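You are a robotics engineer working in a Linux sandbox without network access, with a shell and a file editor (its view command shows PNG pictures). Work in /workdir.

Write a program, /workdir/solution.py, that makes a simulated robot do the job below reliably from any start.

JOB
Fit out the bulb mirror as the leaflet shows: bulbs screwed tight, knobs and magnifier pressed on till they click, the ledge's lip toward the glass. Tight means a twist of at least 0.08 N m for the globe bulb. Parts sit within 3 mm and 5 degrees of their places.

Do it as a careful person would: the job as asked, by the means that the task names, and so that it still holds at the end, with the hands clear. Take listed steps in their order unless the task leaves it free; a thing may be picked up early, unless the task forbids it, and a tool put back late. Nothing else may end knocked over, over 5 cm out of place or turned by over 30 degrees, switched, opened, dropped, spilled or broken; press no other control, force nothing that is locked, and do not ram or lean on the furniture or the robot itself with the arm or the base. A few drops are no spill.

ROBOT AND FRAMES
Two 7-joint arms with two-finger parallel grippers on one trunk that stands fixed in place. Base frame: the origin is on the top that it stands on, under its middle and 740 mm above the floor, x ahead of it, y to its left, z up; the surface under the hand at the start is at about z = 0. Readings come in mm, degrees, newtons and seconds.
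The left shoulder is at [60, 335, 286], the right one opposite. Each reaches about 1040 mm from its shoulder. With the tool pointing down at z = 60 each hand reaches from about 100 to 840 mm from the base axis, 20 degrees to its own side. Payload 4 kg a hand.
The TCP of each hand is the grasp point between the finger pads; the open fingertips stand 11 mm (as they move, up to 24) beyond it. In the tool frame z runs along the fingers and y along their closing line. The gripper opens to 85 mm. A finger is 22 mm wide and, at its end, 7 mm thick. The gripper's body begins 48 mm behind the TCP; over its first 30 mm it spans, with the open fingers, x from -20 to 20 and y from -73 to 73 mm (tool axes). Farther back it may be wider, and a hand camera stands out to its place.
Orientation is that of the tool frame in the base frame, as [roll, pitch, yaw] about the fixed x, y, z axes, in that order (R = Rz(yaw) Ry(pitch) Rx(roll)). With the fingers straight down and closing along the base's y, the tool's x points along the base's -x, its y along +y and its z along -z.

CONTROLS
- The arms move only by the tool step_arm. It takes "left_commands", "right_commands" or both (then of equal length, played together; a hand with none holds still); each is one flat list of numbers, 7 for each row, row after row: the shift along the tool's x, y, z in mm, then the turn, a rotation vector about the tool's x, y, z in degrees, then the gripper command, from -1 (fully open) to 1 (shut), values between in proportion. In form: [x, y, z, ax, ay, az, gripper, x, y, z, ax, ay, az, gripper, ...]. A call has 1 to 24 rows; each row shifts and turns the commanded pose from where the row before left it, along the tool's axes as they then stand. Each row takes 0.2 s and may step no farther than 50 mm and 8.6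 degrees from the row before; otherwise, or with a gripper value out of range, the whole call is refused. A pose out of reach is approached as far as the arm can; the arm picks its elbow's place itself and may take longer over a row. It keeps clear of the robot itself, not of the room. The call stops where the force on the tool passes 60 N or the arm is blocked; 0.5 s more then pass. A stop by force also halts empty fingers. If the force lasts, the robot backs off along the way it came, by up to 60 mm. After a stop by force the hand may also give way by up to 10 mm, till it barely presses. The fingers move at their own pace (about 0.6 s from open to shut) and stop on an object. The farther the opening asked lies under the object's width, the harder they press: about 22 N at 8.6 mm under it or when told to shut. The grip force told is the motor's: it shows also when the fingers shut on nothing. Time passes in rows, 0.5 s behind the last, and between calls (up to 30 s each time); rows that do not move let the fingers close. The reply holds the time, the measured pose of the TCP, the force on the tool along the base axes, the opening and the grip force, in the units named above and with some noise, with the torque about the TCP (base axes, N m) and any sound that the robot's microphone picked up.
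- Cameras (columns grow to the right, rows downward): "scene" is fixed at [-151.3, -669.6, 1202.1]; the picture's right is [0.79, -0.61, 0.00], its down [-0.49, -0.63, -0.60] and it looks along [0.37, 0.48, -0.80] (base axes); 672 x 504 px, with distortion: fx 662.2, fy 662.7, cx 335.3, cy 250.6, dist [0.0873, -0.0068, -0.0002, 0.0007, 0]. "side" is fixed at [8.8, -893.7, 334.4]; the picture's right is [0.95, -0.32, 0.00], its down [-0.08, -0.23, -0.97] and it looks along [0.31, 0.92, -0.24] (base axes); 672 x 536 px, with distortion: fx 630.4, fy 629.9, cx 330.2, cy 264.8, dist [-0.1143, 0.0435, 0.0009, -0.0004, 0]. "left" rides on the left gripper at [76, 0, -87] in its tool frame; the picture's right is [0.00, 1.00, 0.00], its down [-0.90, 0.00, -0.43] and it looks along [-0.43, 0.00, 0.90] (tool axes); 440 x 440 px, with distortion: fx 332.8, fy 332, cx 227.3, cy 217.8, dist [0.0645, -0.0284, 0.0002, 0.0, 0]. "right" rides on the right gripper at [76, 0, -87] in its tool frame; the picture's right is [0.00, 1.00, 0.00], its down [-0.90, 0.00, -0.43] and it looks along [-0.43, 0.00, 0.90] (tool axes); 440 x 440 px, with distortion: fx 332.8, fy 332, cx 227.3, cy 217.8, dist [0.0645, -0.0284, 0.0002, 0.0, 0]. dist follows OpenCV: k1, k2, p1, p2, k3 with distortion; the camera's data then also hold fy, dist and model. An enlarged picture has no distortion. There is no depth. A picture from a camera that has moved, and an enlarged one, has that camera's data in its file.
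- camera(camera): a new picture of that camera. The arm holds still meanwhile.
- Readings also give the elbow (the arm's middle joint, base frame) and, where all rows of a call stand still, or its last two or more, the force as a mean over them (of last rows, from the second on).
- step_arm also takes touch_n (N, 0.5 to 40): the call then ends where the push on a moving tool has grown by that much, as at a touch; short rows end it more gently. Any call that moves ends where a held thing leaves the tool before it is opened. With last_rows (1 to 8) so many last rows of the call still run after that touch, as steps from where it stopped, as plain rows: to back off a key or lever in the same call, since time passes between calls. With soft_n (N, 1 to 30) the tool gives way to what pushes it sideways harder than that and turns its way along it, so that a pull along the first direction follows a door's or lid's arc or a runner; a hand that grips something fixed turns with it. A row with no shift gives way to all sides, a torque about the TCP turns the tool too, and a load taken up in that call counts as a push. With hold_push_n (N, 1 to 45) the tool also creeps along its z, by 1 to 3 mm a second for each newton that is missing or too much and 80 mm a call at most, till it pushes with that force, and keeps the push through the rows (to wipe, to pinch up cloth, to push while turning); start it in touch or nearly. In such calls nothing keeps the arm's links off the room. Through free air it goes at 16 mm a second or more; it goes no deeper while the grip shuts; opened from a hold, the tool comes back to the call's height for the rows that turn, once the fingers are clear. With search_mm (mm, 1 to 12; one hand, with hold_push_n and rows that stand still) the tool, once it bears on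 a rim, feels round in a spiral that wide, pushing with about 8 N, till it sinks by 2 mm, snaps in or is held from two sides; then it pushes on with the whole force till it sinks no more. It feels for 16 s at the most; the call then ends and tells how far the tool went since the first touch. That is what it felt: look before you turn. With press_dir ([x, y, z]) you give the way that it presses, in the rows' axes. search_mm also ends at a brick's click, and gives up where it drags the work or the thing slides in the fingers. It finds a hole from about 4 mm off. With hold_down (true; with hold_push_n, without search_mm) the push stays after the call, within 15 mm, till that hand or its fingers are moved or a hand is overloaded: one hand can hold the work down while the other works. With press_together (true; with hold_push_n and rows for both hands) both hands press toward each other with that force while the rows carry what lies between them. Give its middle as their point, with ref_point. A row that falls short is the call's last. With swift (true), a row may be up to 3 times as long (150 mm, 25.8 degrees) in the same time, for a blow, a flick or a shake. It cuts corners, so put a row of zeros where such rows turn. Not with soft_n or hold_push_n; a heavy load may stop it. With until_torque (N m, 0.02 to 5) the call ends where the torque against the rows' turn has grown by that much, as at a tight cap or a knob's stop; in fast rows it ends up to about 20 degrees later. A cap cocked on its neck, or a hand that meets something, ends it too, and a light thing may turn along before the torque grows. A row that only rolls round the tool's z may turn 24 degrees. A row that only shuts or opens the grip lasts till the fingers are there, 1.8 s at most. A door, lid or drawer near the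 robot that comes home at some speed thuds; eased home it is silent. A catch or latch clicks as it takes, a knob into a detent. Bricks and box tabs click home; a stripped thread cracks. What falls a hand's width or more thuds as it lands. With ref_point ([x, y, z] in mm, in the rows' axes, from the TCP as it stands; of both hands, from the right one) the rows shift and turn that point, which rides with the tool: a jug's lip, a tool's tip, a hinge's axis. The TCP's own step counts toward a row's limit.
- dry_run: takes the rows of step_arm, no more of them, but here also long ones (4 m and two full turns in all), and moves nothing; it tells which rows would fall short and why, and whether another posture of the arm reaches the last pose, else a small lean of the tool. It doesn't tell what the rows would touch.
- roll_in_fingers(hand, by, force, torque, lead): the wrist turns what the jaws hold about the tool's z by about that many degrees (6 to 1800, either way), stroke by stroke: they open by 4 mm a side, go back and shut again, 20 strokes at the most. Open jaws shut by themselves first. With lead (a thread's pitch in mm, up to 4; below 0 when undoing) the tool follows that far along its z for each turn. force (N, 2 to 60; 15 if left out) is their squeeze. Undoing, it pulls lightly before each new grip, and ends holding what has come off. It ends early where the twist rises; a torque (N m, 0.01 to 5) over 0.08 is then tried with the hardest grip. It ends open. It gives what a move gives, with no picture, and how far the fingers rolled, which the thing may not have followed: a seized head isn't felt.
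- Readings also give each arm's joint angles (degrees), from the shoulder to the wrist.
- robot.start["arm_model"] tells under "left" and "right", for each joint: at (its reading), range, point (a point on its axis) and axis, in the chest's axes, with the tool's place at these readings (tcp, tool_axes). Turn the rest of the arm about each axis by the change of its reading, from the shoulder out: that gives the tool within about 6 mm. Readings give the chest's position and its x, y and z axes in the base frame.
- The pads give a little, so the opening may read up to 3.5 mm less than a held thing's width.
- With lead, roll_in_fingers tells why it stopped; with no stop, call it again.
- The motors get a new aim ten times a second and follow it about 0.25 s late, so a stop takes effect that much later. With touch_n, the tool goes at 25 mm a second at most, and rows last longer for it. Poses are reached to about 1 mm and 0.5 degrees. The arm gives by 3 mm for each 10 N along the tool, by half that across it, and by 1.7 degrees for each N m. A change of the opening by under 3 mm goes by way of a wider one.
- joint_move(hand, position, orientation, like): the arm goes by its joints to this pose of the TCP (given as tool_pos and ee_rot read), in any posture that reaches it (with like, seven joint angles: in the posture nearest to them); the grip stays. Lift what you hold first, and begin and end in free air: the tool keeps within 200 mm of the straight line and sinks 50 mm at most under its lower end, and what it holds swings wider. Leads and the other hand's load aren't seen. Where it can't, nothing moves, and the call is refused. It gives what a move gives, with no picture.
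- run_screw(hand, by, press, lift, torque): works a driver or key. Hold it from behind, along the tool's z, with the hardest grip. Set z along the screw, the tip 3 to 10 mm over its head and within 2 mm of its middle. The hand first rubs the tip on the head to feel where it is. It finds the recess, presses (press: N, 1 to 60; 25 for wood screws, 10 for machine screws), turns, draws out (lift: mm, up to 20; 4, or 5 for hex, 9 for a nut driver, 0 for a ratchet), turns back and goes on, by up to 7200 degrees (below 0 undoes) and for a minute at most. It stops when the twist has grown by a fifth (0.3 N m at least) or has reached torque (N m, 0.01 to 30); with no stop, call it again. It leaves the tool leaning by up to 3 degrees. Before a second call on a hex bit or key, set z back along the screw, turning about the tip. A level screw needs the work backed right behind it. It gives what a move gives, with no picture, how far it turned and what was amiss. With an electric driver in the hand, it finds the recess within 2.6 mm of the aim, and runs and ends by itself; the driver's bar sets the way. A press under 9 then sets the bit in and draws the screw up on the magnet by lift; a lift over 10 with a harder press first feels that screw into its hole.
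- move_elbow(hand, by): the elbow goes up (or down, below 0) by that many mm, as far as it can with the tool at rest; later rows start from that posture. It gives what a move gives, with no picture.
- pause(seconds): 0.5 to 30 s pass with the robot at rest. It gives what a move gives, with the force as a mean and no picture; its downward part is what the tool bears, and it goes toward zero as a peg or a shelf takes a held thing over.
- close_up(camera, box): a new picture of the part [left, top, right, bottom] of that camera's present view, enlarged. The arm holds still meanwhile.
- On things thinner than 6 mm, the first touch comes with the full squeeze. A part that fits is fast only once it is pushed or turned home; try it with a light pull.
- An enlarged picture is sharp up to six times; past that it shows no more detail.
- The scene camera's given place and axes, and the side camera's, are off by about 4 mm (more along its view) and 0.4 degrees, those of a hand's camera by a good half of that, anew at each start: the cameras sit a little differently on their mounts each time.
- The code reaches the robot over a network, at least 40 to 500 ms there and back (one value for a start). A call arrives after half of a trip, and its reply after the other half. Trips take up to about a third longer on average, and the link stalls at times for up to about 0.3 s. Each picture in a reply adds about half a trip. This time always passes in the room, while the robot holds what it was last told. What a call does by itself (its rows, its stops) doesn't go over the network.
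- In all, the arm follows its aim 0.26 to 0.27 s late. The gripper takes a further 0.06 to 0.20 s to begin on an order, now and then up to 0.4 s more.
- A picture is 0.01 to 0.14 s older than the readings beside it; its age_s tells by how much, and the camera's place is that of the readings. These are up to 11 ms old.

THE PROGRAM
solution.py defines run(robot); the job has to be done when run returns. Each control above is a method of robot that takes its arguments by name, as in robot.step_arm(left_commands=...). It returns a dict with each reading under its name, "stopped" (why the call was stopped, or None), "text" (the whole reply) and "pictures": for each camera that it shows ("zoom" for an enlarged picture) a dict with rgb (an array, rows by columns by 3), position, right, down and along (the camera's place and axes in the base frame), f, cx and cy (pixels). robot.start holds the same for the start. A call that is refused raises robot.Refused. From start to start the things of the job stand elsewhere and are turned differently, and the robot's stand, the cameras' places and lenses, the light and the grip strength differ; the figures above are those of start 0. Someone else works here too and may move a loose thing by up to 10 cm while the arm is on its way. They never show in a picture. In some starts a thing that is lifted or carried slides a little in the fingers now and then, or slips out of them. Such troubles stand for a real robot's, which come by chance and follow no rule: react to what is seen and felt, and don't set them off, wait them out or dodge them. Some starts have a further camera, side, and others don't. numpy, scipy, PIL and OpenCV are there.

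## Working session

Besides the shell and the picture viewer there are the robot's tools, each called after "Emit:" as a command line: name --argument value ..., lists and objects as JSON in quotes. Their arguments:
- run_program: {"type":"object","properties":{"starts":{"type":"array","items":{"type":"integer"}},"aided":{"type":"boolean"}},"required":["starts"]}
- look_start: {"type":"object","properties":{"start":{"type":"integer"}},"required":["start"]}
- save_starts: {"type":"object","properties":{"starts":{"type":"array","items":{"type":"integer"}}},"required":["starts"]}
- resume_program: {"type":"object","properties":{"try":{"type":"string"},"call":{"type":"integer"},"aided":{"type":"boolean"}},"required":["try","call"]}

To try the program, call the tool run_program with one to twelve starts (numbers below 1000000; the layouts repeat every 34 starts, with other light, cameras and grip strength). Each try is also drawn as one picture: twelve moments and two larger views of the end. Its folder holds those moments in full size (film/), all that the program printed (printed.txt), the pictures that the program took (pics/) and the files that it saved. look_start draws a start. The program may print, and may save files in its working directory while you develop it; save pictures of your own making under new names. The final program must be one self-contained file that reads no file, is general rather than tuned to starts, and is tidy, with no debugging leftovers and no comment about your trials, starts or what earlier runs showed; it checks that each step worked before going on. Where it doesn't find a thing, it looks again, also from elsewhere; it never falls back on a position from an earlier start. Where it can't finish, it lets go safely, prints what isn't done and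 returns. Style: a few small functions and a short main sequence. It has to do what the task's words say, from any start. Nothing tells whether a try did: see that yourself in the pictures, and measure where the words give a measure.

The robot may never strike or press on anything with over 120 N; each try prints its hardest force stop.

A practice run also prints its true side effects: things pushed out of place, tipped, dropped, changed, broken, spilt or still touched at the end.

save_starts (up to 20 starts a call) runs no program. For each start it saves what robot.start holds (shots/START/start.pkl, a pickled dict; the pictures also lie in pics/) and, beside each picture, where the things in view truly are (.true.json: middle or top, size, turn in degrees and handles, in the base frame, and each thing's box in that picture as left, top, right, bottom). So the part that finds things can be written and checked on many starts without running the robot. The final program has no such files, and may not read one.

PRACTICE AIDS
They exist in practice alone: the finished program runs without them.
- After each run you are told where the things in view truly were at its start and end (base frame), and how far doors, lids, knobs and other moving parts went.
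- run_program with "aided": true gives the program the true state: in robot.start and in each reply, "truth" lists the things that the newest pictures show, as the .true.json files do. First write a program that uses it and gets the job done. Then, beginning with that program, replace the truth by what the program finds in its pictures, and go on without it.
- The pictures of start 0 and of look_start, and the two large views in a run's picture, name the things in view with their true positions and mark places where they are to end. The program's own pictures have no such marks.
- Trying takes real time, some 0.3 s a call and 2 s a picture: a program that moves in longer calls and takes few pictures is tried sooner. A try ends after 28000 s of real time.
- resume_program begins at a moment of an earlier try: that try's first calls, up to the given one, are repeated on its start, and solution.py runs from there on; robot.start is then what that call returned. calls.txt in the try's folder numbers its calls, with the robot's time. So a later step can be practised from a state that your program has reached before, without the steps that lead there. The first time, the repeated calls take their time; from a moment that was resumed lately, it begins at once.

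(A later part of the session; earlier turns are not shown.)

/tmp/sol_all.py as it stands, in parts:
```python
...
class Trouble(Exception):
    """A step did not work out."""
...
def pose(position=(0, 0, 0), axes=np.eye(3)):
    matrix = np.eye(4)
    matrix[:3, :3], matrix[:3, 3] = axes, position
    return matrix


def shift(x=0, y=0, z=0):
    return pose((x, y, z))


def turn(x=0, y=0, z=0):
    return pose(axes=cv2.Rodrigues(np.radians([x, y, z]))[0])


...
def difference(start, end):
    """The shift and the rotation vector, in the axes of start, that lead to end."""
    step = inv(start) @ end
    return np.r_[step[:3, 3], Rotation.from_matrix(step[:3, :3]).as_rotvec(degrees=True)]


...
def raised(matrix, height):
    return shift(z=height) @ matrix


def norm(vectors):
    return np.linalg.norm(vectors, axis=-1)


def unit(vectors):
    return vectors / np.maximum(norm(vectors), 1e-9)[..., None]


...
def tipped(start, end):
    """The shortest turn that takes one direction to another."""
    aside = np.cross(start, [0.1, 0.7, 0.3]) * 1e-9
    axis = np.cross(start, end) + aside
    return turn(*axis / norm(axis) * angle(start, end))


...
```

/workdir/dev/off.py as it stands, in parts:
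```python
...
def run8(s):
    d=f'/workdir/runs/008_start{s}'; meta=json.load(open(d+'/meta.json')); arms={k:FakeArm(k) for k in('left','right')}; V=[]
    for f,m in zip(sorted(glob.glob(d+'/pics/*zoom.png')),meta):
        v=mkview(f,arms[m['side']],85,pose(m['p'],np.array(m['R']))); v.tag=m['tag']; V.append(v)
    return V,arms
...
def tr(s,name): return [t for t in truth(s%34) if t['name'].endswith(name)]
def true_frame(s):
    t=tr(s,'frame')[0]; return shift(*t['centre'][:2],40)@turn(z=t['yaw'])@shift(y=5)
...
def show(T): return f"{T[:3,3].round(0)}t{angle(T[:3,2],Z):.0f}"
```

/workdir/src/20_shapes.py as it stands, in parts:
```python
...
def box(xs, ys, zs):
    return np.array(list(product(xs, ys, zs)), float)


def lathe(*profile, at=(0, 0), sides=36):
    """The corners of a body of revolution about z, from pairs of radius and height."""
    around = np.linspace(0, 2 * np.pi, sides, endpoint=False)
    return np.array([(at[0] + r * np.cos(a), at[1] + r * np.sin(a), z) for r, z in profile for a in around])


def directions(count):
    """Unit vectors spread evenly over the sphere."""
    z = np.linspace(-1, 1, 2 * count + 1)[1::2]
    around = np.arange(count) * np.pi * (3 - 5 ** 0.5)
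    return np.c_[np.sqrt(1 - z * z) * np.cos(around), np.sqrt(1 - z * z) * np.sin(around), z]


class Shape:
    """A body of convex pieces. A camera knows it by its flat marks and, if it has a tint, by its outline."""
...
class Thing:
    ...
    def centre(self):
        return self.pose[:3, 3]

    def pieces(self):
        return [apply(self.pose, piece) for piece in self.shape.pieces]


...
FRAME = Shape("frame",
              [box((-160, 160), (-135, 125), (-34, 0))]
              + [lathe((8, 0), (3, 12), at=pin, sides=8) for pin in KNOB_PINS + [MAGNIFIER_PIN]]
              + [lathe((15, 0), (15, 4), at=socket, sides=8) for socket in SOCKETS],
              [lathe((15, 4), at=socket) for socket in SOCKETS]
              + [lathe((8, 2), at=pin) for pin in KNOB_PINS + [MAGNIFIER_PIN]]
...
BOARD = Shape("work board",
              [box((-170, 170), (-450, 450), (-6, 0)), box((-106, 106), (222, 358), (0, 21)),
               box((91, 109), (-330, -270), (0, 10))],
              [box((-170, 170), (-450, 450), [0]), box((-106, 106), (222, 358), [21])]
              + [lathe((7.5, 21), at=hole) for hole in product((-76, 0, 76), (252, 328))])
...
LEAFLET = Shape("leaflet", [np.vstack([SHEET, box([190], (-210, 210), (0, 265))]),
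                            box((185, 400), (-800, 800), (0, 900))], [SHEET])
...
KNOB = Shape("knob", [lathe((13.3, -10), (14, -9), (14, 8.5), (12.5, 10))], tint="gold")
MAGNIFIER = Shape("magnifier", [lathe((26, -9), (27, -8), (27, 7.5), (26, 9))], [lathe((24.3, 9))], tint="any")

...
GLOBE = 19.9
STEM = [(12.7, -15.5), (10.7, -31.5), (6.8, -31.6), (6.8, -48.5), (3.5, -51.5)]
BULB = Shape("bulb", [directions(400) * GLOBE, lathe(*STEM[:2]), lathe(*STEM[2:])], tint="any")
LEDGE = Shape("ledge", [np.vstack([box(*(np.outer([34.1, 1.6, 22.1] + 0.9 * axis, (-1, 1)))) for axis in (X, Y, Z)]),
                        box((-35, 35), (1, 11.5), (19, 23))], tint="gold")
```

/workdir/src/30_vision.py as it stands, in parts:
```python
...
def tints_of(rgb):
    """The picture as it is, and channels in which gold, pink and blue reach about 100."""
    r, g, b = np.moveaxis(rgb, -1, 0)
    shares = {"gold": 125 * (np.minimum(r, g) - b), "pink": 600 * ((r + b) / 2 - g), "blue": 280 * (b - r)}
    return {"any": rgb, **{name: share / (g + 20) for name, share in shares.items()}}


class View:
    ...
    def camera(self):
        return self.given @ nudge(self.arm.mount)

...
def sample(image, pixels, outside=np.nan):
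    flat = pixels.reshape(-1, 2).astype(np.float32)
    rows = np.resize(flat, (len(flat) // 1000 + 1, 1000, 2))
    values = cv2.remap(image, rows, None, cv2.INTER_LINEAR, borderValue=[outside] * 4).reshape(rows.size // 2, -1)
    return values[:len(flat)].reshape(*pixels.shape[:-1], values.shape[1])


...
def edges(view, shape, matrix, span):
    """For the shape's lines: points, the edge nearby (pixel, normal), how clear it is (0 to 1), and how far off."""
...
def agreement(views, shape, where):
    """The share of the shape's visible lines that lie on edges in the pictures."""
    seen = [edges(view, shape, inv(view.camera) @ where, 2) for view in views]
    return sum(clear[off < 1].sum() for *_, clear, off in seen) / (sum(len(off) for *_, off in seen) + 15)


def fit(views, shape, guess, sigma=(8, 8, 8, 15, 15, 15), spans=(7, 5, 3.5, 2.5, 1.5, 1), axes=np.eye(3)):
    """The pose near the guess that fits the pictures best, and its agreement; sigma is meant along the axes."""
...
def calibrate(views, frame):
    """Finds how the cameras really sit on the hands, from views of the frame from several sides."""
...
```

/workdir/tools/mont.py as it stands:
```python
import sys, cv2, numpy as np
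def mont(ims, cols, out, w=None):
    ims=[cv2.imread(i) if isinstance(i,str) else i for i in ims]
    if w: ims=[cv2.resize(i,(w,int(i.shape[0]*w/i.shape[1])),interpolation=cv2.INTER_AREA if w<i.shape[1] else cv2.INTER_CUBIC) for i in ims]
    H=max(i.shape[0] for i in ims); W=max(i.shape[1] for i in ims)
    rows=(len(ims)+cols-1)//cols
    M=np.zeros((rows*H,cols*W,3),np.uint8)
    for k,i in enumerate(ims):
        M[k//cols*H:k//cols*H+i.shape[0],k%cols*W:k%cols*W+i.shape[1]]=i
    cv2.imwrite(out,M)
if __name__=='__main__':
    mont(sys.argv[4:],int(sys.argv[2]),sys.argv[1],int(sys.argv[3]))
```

View /workdir/v/a.png

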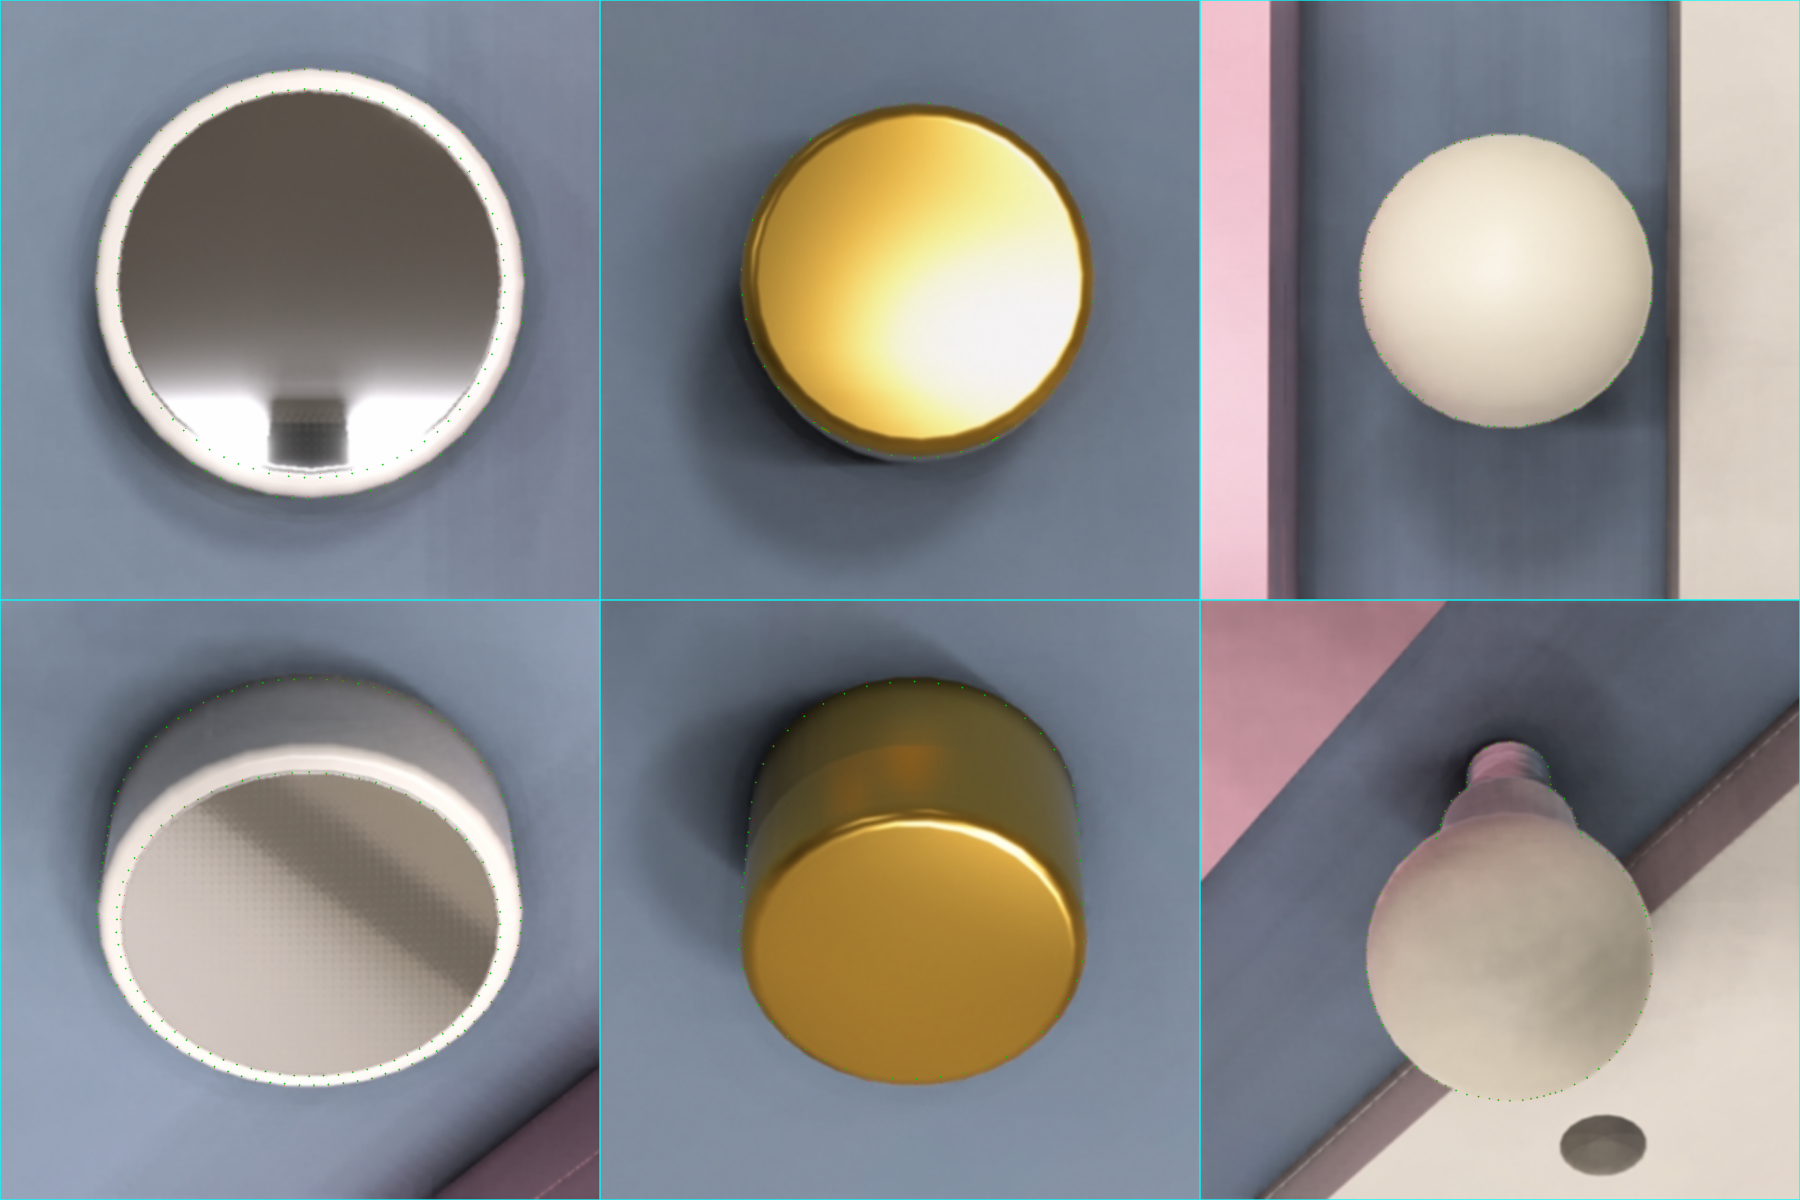

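```bash
cd /workdir && python3 - <<'E'
import re
p='src/20_shapes.py'; s=open(p).read()
s=s.replace("[lathe((24.3, 9))]","[lathe((24, 9))]")
open(p,'w').write(s)
p='src/30_vision.py'; s=open(p).read()
s=s.replace('''    """The picture as it is, and channels in which gold, pink and blue reach about 100."""
    r, g, b = np.moveaxis(rgb, -1, 0)
    shares = {"gold": 125 * (np.minimum(r, g) - b), "pink": 600 * ((r + b) / 2 - g), "blue": 280 * (b - r)}
    return {"any": rgb, **{name: share / (g + 20) for name, share in shares.items()}}
''','''    """The picture as it is, and channels in which gold and pink reach about 100."""
    r, g, b = np.moveaxis(rgb, -1, 0)
    return {"any": rgb, "gold": 125 * (np.minimum(r, g) - b) / (g + 20), "pink": 750 * ((r + b) / 2 - g) / (g + 20)}
''')
open(p,'w').write(s)
E
cat > src/35_finding.py <<'E'


# ---------------------------------------------------------------- finding things

CELL = 2.0
CORNER = np.array([-200.0, -760.0])
GROUND = CORNER + CELL * np.moveaxis(np.indices((520, 760)), 0, -1)
SEARCHED = (abs(GROUND[..., 1]) < 640) & (GROUND[..., 0] > 0) & (GROUND[..., 0] < 740)


def cells(points):
    """The ground cells under the points."""
    index = np.rint((points[..., :2] - CORNER) / CELL).astype(int)
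    return tuple(np.clip(index[..., k], 0, GROUND.shape[k] - 1) for k in (0, 1))


def views_of(views, point, count=5):
    """The nearest views that show the point."""
    showing = [view for view in views if view.sees(view.pixels(point[None])[0])[0]]
    return sorted(showing, key=lambda view: norm(view.camera[:3, 3] - point))[:count]


def distinct(rated, apart):
    """Of rated poses, the best ones first, without those that lie near a better one."""
    kept = []
    for _, where in sorted(rated, key=lambda pair: -pair[0]):
        if all(norm(where[:2, 3] - other[:2, 3]) > apart for other in kept):
            kept.append(where)
    return kept


def mosaic(views, tint, z, area):
    """For each ground cell of the area, the share of the views that show the tint there at that height."""
    points, tinted, seen = np.insert(GROUND[area], 2, z, axis=1), 0, 0
    for view in views:
        pixels = view.pixels(points)[0]
        sees = view.sees(pixels)
        tinted, seen = tinted + sees * (sample(view.tints[tint], pixels)[:, 0] > 50), seen + sees
    share = np.zeros(area.shape, np.float32)
    share[area] = tinted / np.maximum(seen, 2)
    return share


def rectangles(views, tint, size, z, area, count):
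    """The poses at that height at which a rectangle of that size best covers a tinted patch."""
    share, inner = mosaic(views, tint, z, area), (np.array(size)[::-1] / CELL).astype(int) | 1
    left, top, columns, rows = cv2.boundingRect((share > 0.3).astype(np.uint8))
    side, found = int(np.hypot(columns, rows)) + 30, []
    for yaw in np.arange(0, 180, np.degrees(16 / norm(size))):
        matrix = cv2.getRotationMatrix2D((0, 0), -yaw, 1)
        matrix[:, 2] = side / 2 - matrix[:, :2] @ [left + columns / 2, top + rows / 2]
        turned = cv2.warpAffine(share, matrix, (side, side))
        inside, around = (cv2.boxFilter(turned, -1, inner + rim, normalize=False, borderType=0) for rim in (0, 8))
        merit = (2 * inside - around) / inner.prod()
        for _ in range(count):
            _, best, _, at = cv2.minMaxLoc(merit)
            cv2.circle(merit, at, int(inner.min()), 0, -1)
            column, row = cv2.invertAffineTransform(matrix) @ np.r_[at, 1]
            found.append((best, shift(*CORNER + CELL * np.array([row, column]), z) @ turn(z=yaw)))
    return distinct([(merit, where) for merit, where in found if merit > 0.15], min(size) / 2)[:count]


def round_spots(views, radius, heights, area, count):
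    """The places where the views show a round outline of that radius; each edge pixel votes for its middle."""
    coarse, area = GROUND[::2, ::2], area[::2, ::2]
    votes, seen = np.zeros((2, len(heights), *area.shape))
    for view in views:
        grain = view.grain()
        thin = (cv2.Canny(view.tints["any"].astype(np.uint8), 10, 20) > 0) & (abs(grain) > 0.1)
        pixels, across = np.argwhere(thin)[:, ::-1], np.sqrt(grain[thin])
        rays, eye = view.rays(pixels), view.camera[:3, 3]
        normals = radius * unit(np.cross(rays, view.rays(pixels + np.c_[-across.imag, across.real])))
        for k, z in enumerate(heights):
            for start in (eye + normals, eye - normals):
                length = (z - start[:, 2]) / np.minimum(rays[:, 2], -0.1)
                rows, columns = cells(start + length[:, None] * rays + CELL / 2)
                np.add.at(votes[k], (rows // 2, columns // 2), abs(across) * length / view.f)
            seen[k][area] += view.sees(view.pixels(np.insert(coarse[area], 2, z, axis=1))[0])
    merit = ndimage.gaussian_filter(votes, (0, 0.7, 0.7)) - ndimage.gaussian_filter(votes, (0, 2, 2))
    merit *= (seen > 1) / (seen + 1)
    peaks = np.argwhere((merit == ndimage.maximum_filter(merit, 5)) & (merit > merit.max() / 8))
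    return distinct([(merit[k, i, j], shift(*coarse[i, j], heights[k])) for k, i, j in peaks], radius / 2)[:count]


def lineness(view, points, tangents, blur):
    """How well edges of the view run through the points along the tangents, from -1 to 1."""
    grain = view.grain()
    pixels, depth = view.pixels(points)
    grain = cv2.GaussianBlur(np.dstack([grain.real, grain.imag]), (0, 0), blur * view.f / depth.mean())
    along = unit(view.pixels(points + tangents)[0] - pixels) @ [1, 1j]
    return -((sample(grain, pixels, 0) @ [1, 1j]) * along.conj() ** 2).real


def best_fit(views, shape, guesses, **options):
    """Of several guesses at one thing: the best agreement that fitting reaches, and that pose."""
    fits = [fit(views_of(views, guess[:3, 3]), shape, guess, **options)[::-1] for guess in guesses]
    return max(fits, key=lambda pair: pair[0], default=(0, None))


def find_large(views, shape, guesses):
    agreeing, where = best_fit(views, shape, guesses, sigma=(15, 15, 2, 0.5, 0.5, 4), spans=(14, 10, 7, 5, 3, 2, 1.5))
    if agreeing < 0.35:
        raise Trouble(f"the {shape.name} is not to be seen")
    return Thing(shape, where)


def find_frame(views):
    spots = rectangles(views, "pink", (320, 260), 39, SEARCHED, 1)
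    return find_large(views, FRAME, [spot @ turn(z=yaw) @ shift(y=5) for spot in spots for yaw in (0, 180)])


def find_facing(views, shape, xs, z):
    """Finds the board or the leaflet, which face the robot, by their straight edges."""
    places = box(np.arange(*xs, 6), np.arange(-300, 300, 6), [z])
    sides = np.array([mark[ends] for mark in shape.marks if len(mark) == 4
                      for ends in ([0, 1], [0, 2], [1, 3], [2, 3])])
    points, tangents = np.linspace(sides[:, 0], sides[:, 1], 8, axis=1), unit(np.diff(sides, axis=1))
    merit = sum(lineness(view, places[:, None, None] + points, tangents, 4) for view in views)
    merit = np.sqrt(np.maximum(merit.mean(axis=2), 0)).sum(axis=1)
    return find_large(views, shape, distinct([(merit[k], shift(*places[k])) for k in np.argsort(-merit)[:60]], 15)[:4])


def stem_axis(views, centre):
    """The axis of a bulb with its globe there, for which both flanks of the stem lie on edges."""
    axes = directions(2000)
    axes = axes[centre[2] - 48 * axes[:, 2] > -3]
    heights = np.arange(-18, -49, -3)
    radii = np.interp(-heights, [-z for _, z in STEM], [r for r, _ in STEM])[:, None]
    merit = 0
    for view in views:
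        ray = unit(centre - view.camera[:3, 3])
        middle, aside = heights[:, None] * axes[:, None], radii * unit(np.cross(axes, ray))[:, None]
        flanks = lineness(view, centre + middle + np.array([aside, -aside]), axes[:, None], 1.2)
        shown = norm(np.cross(middle + aside, ray)) > GLOBE + 2
        merit = merit + (shown * (flanks.min(axis=0) + 0.2 * flanks.max(axis=0) - 0.15)).sum(axis=1)
    return axes[merit.argmax()]


def find_bulbs(views, area):
    globe, rated = Shape("globe", BULB.pieces[:1], tint="any"), []
    for spot in round_spots(views, GLOBE, np.arange(18, 92, 6), area, 18 if area is SEARCHED else 4):
        agreeing, where = best_fit(views, globe, [spot], sigma=(5, 5, 8, 0.1, 0.1, 0.1))
        if agreeing > 0.3:
            axes = [stem_axis(views_of(views, where[:3, 3], 9), where[:3, 3])] + [Z] * int(where[2, 3] > 47)
            guesses = [shift(*where[:3, 3]) @ tipped(Z, axis) for axis in axes]
            rated.append(best_fit(views, BULB, guesses, sigma=(1, 1, 1, 3, 3, 3), spans=(2.5, 1.5, 1)))
    return rated


def find_magnifiers(views, area):
    return [best_fit(views, MAGNIFIER, [raised(spot, -drop) @ turn(x=flip) for drop, flip in ((9, 0), (3, 0), (4, 180))],
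                     sigma=(4, 4, 4, 6, 6, 6))
            for spot in round_spots(views, 25.5, np.arange(12, 66, 6), area, 6 if area is SEARCHED else 2)]


def find_gold(views, area, shape, rests):
    """Finds gold parts; each way to rest is told by the size from above, the middle's height and the attitudes."""
    return [best_fit(views, shape, [spot @ turn(z=yaw) @ attitude for attitude in attitudes for yaw in (0, 180)],
                     sigma=(5, 5, 5, 8, 8, 8))
            for (size, height, attitudes), floor in product(rests, (5, 40))
            for spot in rectangles(views, "gold", size, floor + height, area, 4 if area is SEARCHED else 2)]


def find_knobs(views, area):
    return find_gold(views, area, KNOB, [((26, 26), 10, [turn()]), ((26, 20), 14, [turn(x=90)])])


def find_ledges(views, area):
    return find_gold(views, area, LEDGE, [((70, 46), 4, [turn(x=90), turn(x=-102)]),
                                          ((70, 14), 23, [turn(), turn(x=180)])])


FINDERS = {LEDGE: find_ledges, KNOB: find_knobs, MAGNIFIER: find_magnifiers, BULB: find_bulbs}
E
cat > dev/t5.py <<'E'
exec(open('/workdir/dev/off.py').read())
for s in map(int,sys.argv[1:]):
    V,arms=run8(s); t=time.time()
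    F=find_frame(V); t1=time.time(); calibrate(V,F); t2=time.time()
    print(s,'frame',difference(true_frame(s),F.pose),agreement(V,FRAME,F.pose).round(2),round(t1-t,1),round(t2-t1,1))
    B=find_facing(V,BOARD,(220,480),6); t3=time.time(); print('  board',B.pose[:3,3],B.pose[:2,0],tr(s,'board')[0]['centre'],agreement(V,BOARD,B.pose).round(2),round(t3-t2,1))
    try:
        L=find_facing(V,LEAFLET,(420,680),0); print('  leaflet',L.pose[:3,3]+[96.5,0,0],L.pose[:2,0],tr(s,'leaflet')[0]['centre'],agreement(V,LEAFLET,L.pose).round(2),round(time.time()-t3,1))
    except Trouble as e: print(e)
    for sh,f in FINDERS.items():
        t=time.time(); R=f(V,SEARCHED); print('  ',sh.name,round(time.time()-t,1),' '.join(f"{a:.2f}{show(T)}" for a,T in sorted(R,key=lambda p:-p[0])[:8 if sh is BULB else 5]))
        print('      true',[(t['centre'],t['tilt']) for t in tr(s,sh.name)])
E
(timeout 560 python3 dev/t5.py 39 47 > /tmp/o1 2>&1 &  timeout 560 python3 dev/t5.py 63 54 > /tmp/o2 2>&1; wait); cat /tmp/o1 /tmp/o2 | sed 's/\.0,/,/g; s/  */ /g'
```

```text
39 frame [ 0.53 -0.24 -1.53 -0.11 -0.35 0.49] 0.86 2.6 1.9
 board [313.69 4.05 6.51] [ 1. -0.] [313, 5, 8.0] 0.82 3.7
 leaflet [594.27 4.42 3.26] [1. 0.] [593, 5, 133.0] 0.9 2.1
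 ledge 12.6 0.82[ 142. -212. 7.]t97 0.48[711. 137. 29.]t12 0.46[685. 115. 64.]t11 0.43[686. 134. 66.]t5 0.41[ 145. -195. 37.]t77
 true [([140, -211, 12.0], 98)]
 knob 6.5 0.75[ 295. -277. 17.]t6 0.66[ 295. -277. 17.]t73 0.66[ 557. -345. 12.]t83 0.60[ 556. -346. 13.]t16 0.42[724. 165. 18.]t11
 true [([294, -277, 16.0], 0), ([556, -346, 10.0], 0)]
 magnifier 9.3 0.76[ 338. -189. 14.]t5 0.35[136. 271. 46.]t8 0.32[ 324. -171. 43.]t5 0.29[497. 2. 58.]t176 0.27[474. 260. 49.]t3
 true [([337, -189, 15.0], 0)]
 bulb 14.0 0.90[441. 343. 58.]t2 0.80[252. 396. 58.]t2 0.77[480. 255. 57.]t2 0.76[328. 428. 58.]t2 0.63[133. 266. 52.]t1 0.62[130. 234. 19.]t114 0.43[ 342. -190. 19.]t163 0.40[451. 353. 17.]t169
 true [([132, 266, 35.0], 0), ([144, 235, 25.0], 112), ([251, 397, 41.0], 0), ([327, 429, 41.0], 0), ([440, 344, 41.0], 0), ([479, 255, 41.0], 0)]
47 frame [ 0.45 0.91 -1.14 -0.14 -0.03 -0.04] 0.87 2.4 1.7
 board [363.79 4.31 5.94] [ 1. -0.] [363, 5, 8.0] 0.88 3.9
 leaflet [644.72 4.44 1.66] [ 1. -0.] [643, 5, 133.0] 0.92 1.8
 ledge 13.9 0.78[ 413. -211. 7.]t89 0.42[ 409. -203. 27.]t85 0.37[ 401. -218. 27.]t19 0.28[ 440. -247. 12.]t89 0.21[ 408. -376. 10.]t87
 true [([413, -211, 13.0], 90)]
 knob 9.0 0.72[ 198. -152. 15.]t6 0.70[ 385. -366. 16.]t79 0.69[ 386. -366. 14.]t11 0.69[ 199. -152. 19.]t8 0.49[ 198. -153. 17.]t100
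 true [([197, -152, 16.0], 0), ([385, -365, 16.0], 0)]
 magnifier 8.9 0.85[ 541. -343. 13.]t13 0.45[542. 222. 9.]t167 0.34[596. -45. 49.]t3 0.33[ 527. -334. 45.]t11 0.31[615. -37. 20.]t173
 true [([541, -343, 14.0], 10)]
 bulb 17.2 0.82[435. 422. 58.]t3 0.73[426. 202. 56.]t2 0.66[265. 426. 57.]t3 0.65[180. 270. 52.]t1 0.52[533. 216. 26.]t62 0.52[541. 272. 30.]t129 0.50[ 544. -347. 18.]t157 0.45[ 538. -338. 36.]t156
 true [([178, 271, 35.0], 0), ([264, 427, 41.0], 0), ([425, 203, 41.0], 0), ([434, 423, 41.0], 0), ([533, 271, 29.0], 123), ([540, 229, 19.0], 66)]
63 frame [ 0.23 -1.14 -0.57 0. -0.15 -0.58] 0.86 2.4 2.1
 board [362.97 -44.41 6.35] [ 1. -0.] [363, -45, 8.0] 0.84 3.5
 leaflet [650.73 -44.65 2.98] [1. 0.01] [650, -44, 133.0] 0.9 2.1
 ledge 13.6 0.77[ 187. -285. 5.]t91 0.34[ 196. -261. 39.]t93 0.20[ 272. -447. 10.]t88 0.20[ 301. -416. 27.]t9 0.17[ 359. -418. 35.]t109
 true [([187, -286, 12.0], 87)]
 knob 8.5 0.76[ 295. -439. 16.]t9 0.70[ 359. -440. 16.]t81 0.70[ 360. -439. 16.]t6 0.67[ 295. -439. 17.]t81 0.37[ 212. -285. 15.]t89
 true [([295, -440, 16.0], 0), ([360, -441, 16.0], 0)]
 magnifier 7.9 0.75[ 509. -404. 15.]t6 0.43[142. 244. 13.]t174 0.42[578. 304. 15.]t12 0.30[176. 183. 57.]t177 0.29[ 25. -19. 7.]t0
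 true [([509, -405, 15.0], 0)]
 bulb 12.8 0.78[502. 191. 56.]t3 0.77[213. 184. 27.]t70 0.73[310. 344. 58.]t2 0.57[138. 239. 20.]t62 0.56[585. 307. 17.]t73 0.51[179. 174. 54.]t2 0.48[ 510. -400. 27.]t154 0.41[ 556. -162. 51.]t97
 true [([141, 251, 16.0], 73), ([177, 171, 35.0], 0), ([225, 192, 22.0], 73), ([309, 343, 41.0], 0), ([501, 190, 41.0], 0), ([569, 306, 15.0], 74)]
54 frame [ 0.24 -0.19 -1.61 -0.14 0.09 -0.45] 0.89 2.4 2.1
 board [363.3 -44.78 4.56] [1. 0.] [363, -45, 8.0] 0.78 3.5
 leaflet [644.19 -44.58 2.22] [1. 0.] [643, -45, 133.0] 0.83 1.8
 ledge 14.4 0.80[ 376. -463. 7.]t95 0.31[ 178. -302. 7.]t119 0.27[ 371. -479. 24.]t99 0.27[ 199. -300. 58.]t169 0.23[ 178. -333. 25.]t18
 true [([376, -463, 13.0], 90)]
 knob 8.4 0.72[ 179. -281. 10.]t12 0.66[ 183. -331. 14.]t87 0.65[ 182. -334. 11.]t8 0.63[ 179. -278. 14.]t91 0.33[ 373. -439. 16.]t11
 true [([179, -280, 13.0], 14), ([182, -333, 13.0], 15)]
 magnifier 15.1 0.63[ 649. -320. 5.]t5 0.46[ 631. -304. 32.]t3 0.43[507. -5. 57.]t178 0.29[523. 230. 44.]t172 0.28[238. 214. 43.]t177
 true [([648, -320, 9.0], 0)]
 bulb 16.8 0.86[506. 4. 56.]t2 0.81[511. 227. 55.]t1 0.81[205. 318. 54.]t2 0.80[245. 208. 55.]t3 0.80[245. 208. 55.]t3 0.76[378. 367. 55.]t2 0.66[182. 227. 49.]t2 0.47[ 644. -324. 16.]t164
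 true [([182, 227, 35.0], 0), ([205, 317, 41.0], 0), ([245, 207, 41.0], 0), ([377, 366, 41.0], 0), ([506, 4, 41.0], 0), ([511, 226, 41.0], 0)]
```

```bash
cd /workdir && ls -la . src dev tools runs
```

```text
.:
total 56
drwxr-xr-x 10 agent agent 4096 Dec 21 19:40 .
drwxr-xr-x 22 root  root  4096 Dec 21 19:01 ..
drwxr-xr-x  2 agent agent 4096 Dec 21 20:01 dev
drwxr-xr-x  2 agent agent 4096 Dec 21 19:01 pics
drwxr-xr-x 24 agent agent 4096 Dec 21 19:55 runs
drwxr-xr-x 36 agent agent 4096 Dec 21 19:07 shots
-rw-r--r--  1 agent agent 5426 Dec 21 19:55 solution.py
drwxr-xr-x  2 agent agent 4096 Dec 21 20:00 src
drwxr-xr-x  3 agent agent 4096 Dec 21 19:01 start0
drwxr-xr-x  2 agent agent 4096 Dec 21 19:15 tools
drwxr-xr-x  2 agent agent 4096 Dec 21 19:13 v

dev:
total 80
drwxr-xr-x  2 agent agent 4096 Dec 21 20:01 .
drwxr-xr-x 10 agent agent 4096 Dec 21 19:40 ..
-rw-r--r--  1 agent agent 4326 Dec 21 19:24 base.py
-rw-r--r--  1 agent agent  713 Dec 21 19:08 e1.py
-rw-r--r--  1 agent agent  862 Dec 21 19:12 e2.py
-rw-r--r--  1 agent agent 1083 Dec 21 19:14 e3.py
-rw-r--r--  1 agent agent 1582 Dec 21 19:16 e4.py
-rw-r--r--  1 agent agent 2669 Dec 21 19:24 e5.py
-rw-r--r--  1 agent agent  775 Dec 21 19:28 e6.py
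-rw-r--r--  1 agent agent 2186 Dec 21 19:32 e7.py
-rw-r--r--  1 agent agent 1264 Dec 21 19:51 e8.py
-rw-r--r--  1 agent agent 1100 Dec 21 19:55 e9.py
-rw-r--r--  1 agent agent 2377 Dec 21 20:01 off.py
-rw-r--r--  1 agent agent  943 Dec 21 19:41 t1.py
-rw-r--r--  1 agent agent 2415 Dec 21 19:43 t2.py
-rw-r--r--  1 agent agent  770 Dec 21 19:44 t3.py
-rw-r--r--  1 agent agent  528 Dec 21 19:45 t4.py
-rw-r--r--  1 agent agent  992 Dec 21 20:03 t5.py
-rw-r--r--  1 agent agent 1241 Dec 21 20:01 t6.py

runs:
total 96
drwxr-xr-x 24 agent agent 4096 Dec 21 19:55 .
drwxr-xr-x 10 agent agent 4096 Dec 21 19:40 ..
drwxr-xr-x  4 agent agent 4096 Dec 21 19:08 003_start0
drwxr-xr-x  4 agent agent 4096 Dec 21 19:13 004_start4
drwxr-xr-x  4 agent agent 4096 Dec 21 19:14 005_start4
drwxr-xr-x  4 agent agent 4096 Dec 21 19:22 006_start4
drwxr-xr-x  4 agent agent 4096 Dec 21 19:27 007_start4
drwxr-xr-x  4 agent agent 4096 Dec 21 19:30 008_start35
drwxr-xr-x  4 agent agent 4096 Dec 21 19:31 008_start37
drwxr-xr-x  4 agent agent 4096 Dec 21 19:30 008_start39
drwxr-xr-x  4 agent agent 4096 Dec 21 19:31 008_start40
drwxr-xr-x  4 agent agent 4096 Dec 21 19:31 008_start42
drwxr-xr-x  4 agent agent 4096 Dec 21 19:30 008_start44
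drwxr-xr-x  4 agent agent 4096 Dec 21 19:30 008_start47
drwxr-xr-x  4 agent agent 4096 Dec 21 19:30 008_start48
drwxr-xr-x  4 agent agent 4096 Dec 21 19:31 008_start54
drwxr-xr-x  4 agent agent 4096 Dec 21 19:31 008_start58
drwxr-xr-x  4 agent agent 4096 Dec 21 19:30 008_start63
drwxr-xr-x  4 agent agent 4096 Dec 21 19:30 008_start67
drwxr-xr-x  4 agent agent 4096 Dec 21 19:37 009_start4
drwxr-xr-x  4 agent agent 4096 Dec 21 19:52 010_start14
drwxr-xr-x  4 agent agent 4096 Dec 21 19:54 011_start14
drwxr-xr-x  4 agent agent 4096 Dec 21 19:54 011_start4
drwxr-xr-x  4 agent agent 4096 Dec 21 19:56 012_start14

src:
total 44
drwxr-xr-x  2 agent agent 4096 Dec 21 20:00 .
drwxr-xr-x 10 agent agent 4096 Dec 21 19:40 ..
-rw-r--r--  1 agent agent 1942 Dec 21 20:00 10_geometry.py
-rw-r--r--  1 agent agent 3730 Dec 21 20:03 20_shapes.py
-rw-r--r--  1 agent agent  976 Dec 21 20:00 25_hand.py
-rw-r--r--  1 agent agent 8268 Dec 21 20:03 30_vision.py
-rw-r--r--  1 agent agent 8937 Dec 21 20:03 35_finding.py

tools:
total 20
drwxr-xr-x  2 agent agent 4096 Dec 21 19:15 .
drwxr-xr-x 10 agent agent 4096 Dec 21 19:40 ..
-rw-r--r--  1 agent agent 1571 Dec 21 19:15 grid.py
-rw-r--r--  1 agent agent  902 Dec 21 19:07 lay.py
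-rw-r--r--  1 agent agent  634 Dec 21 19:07 mont.py
```

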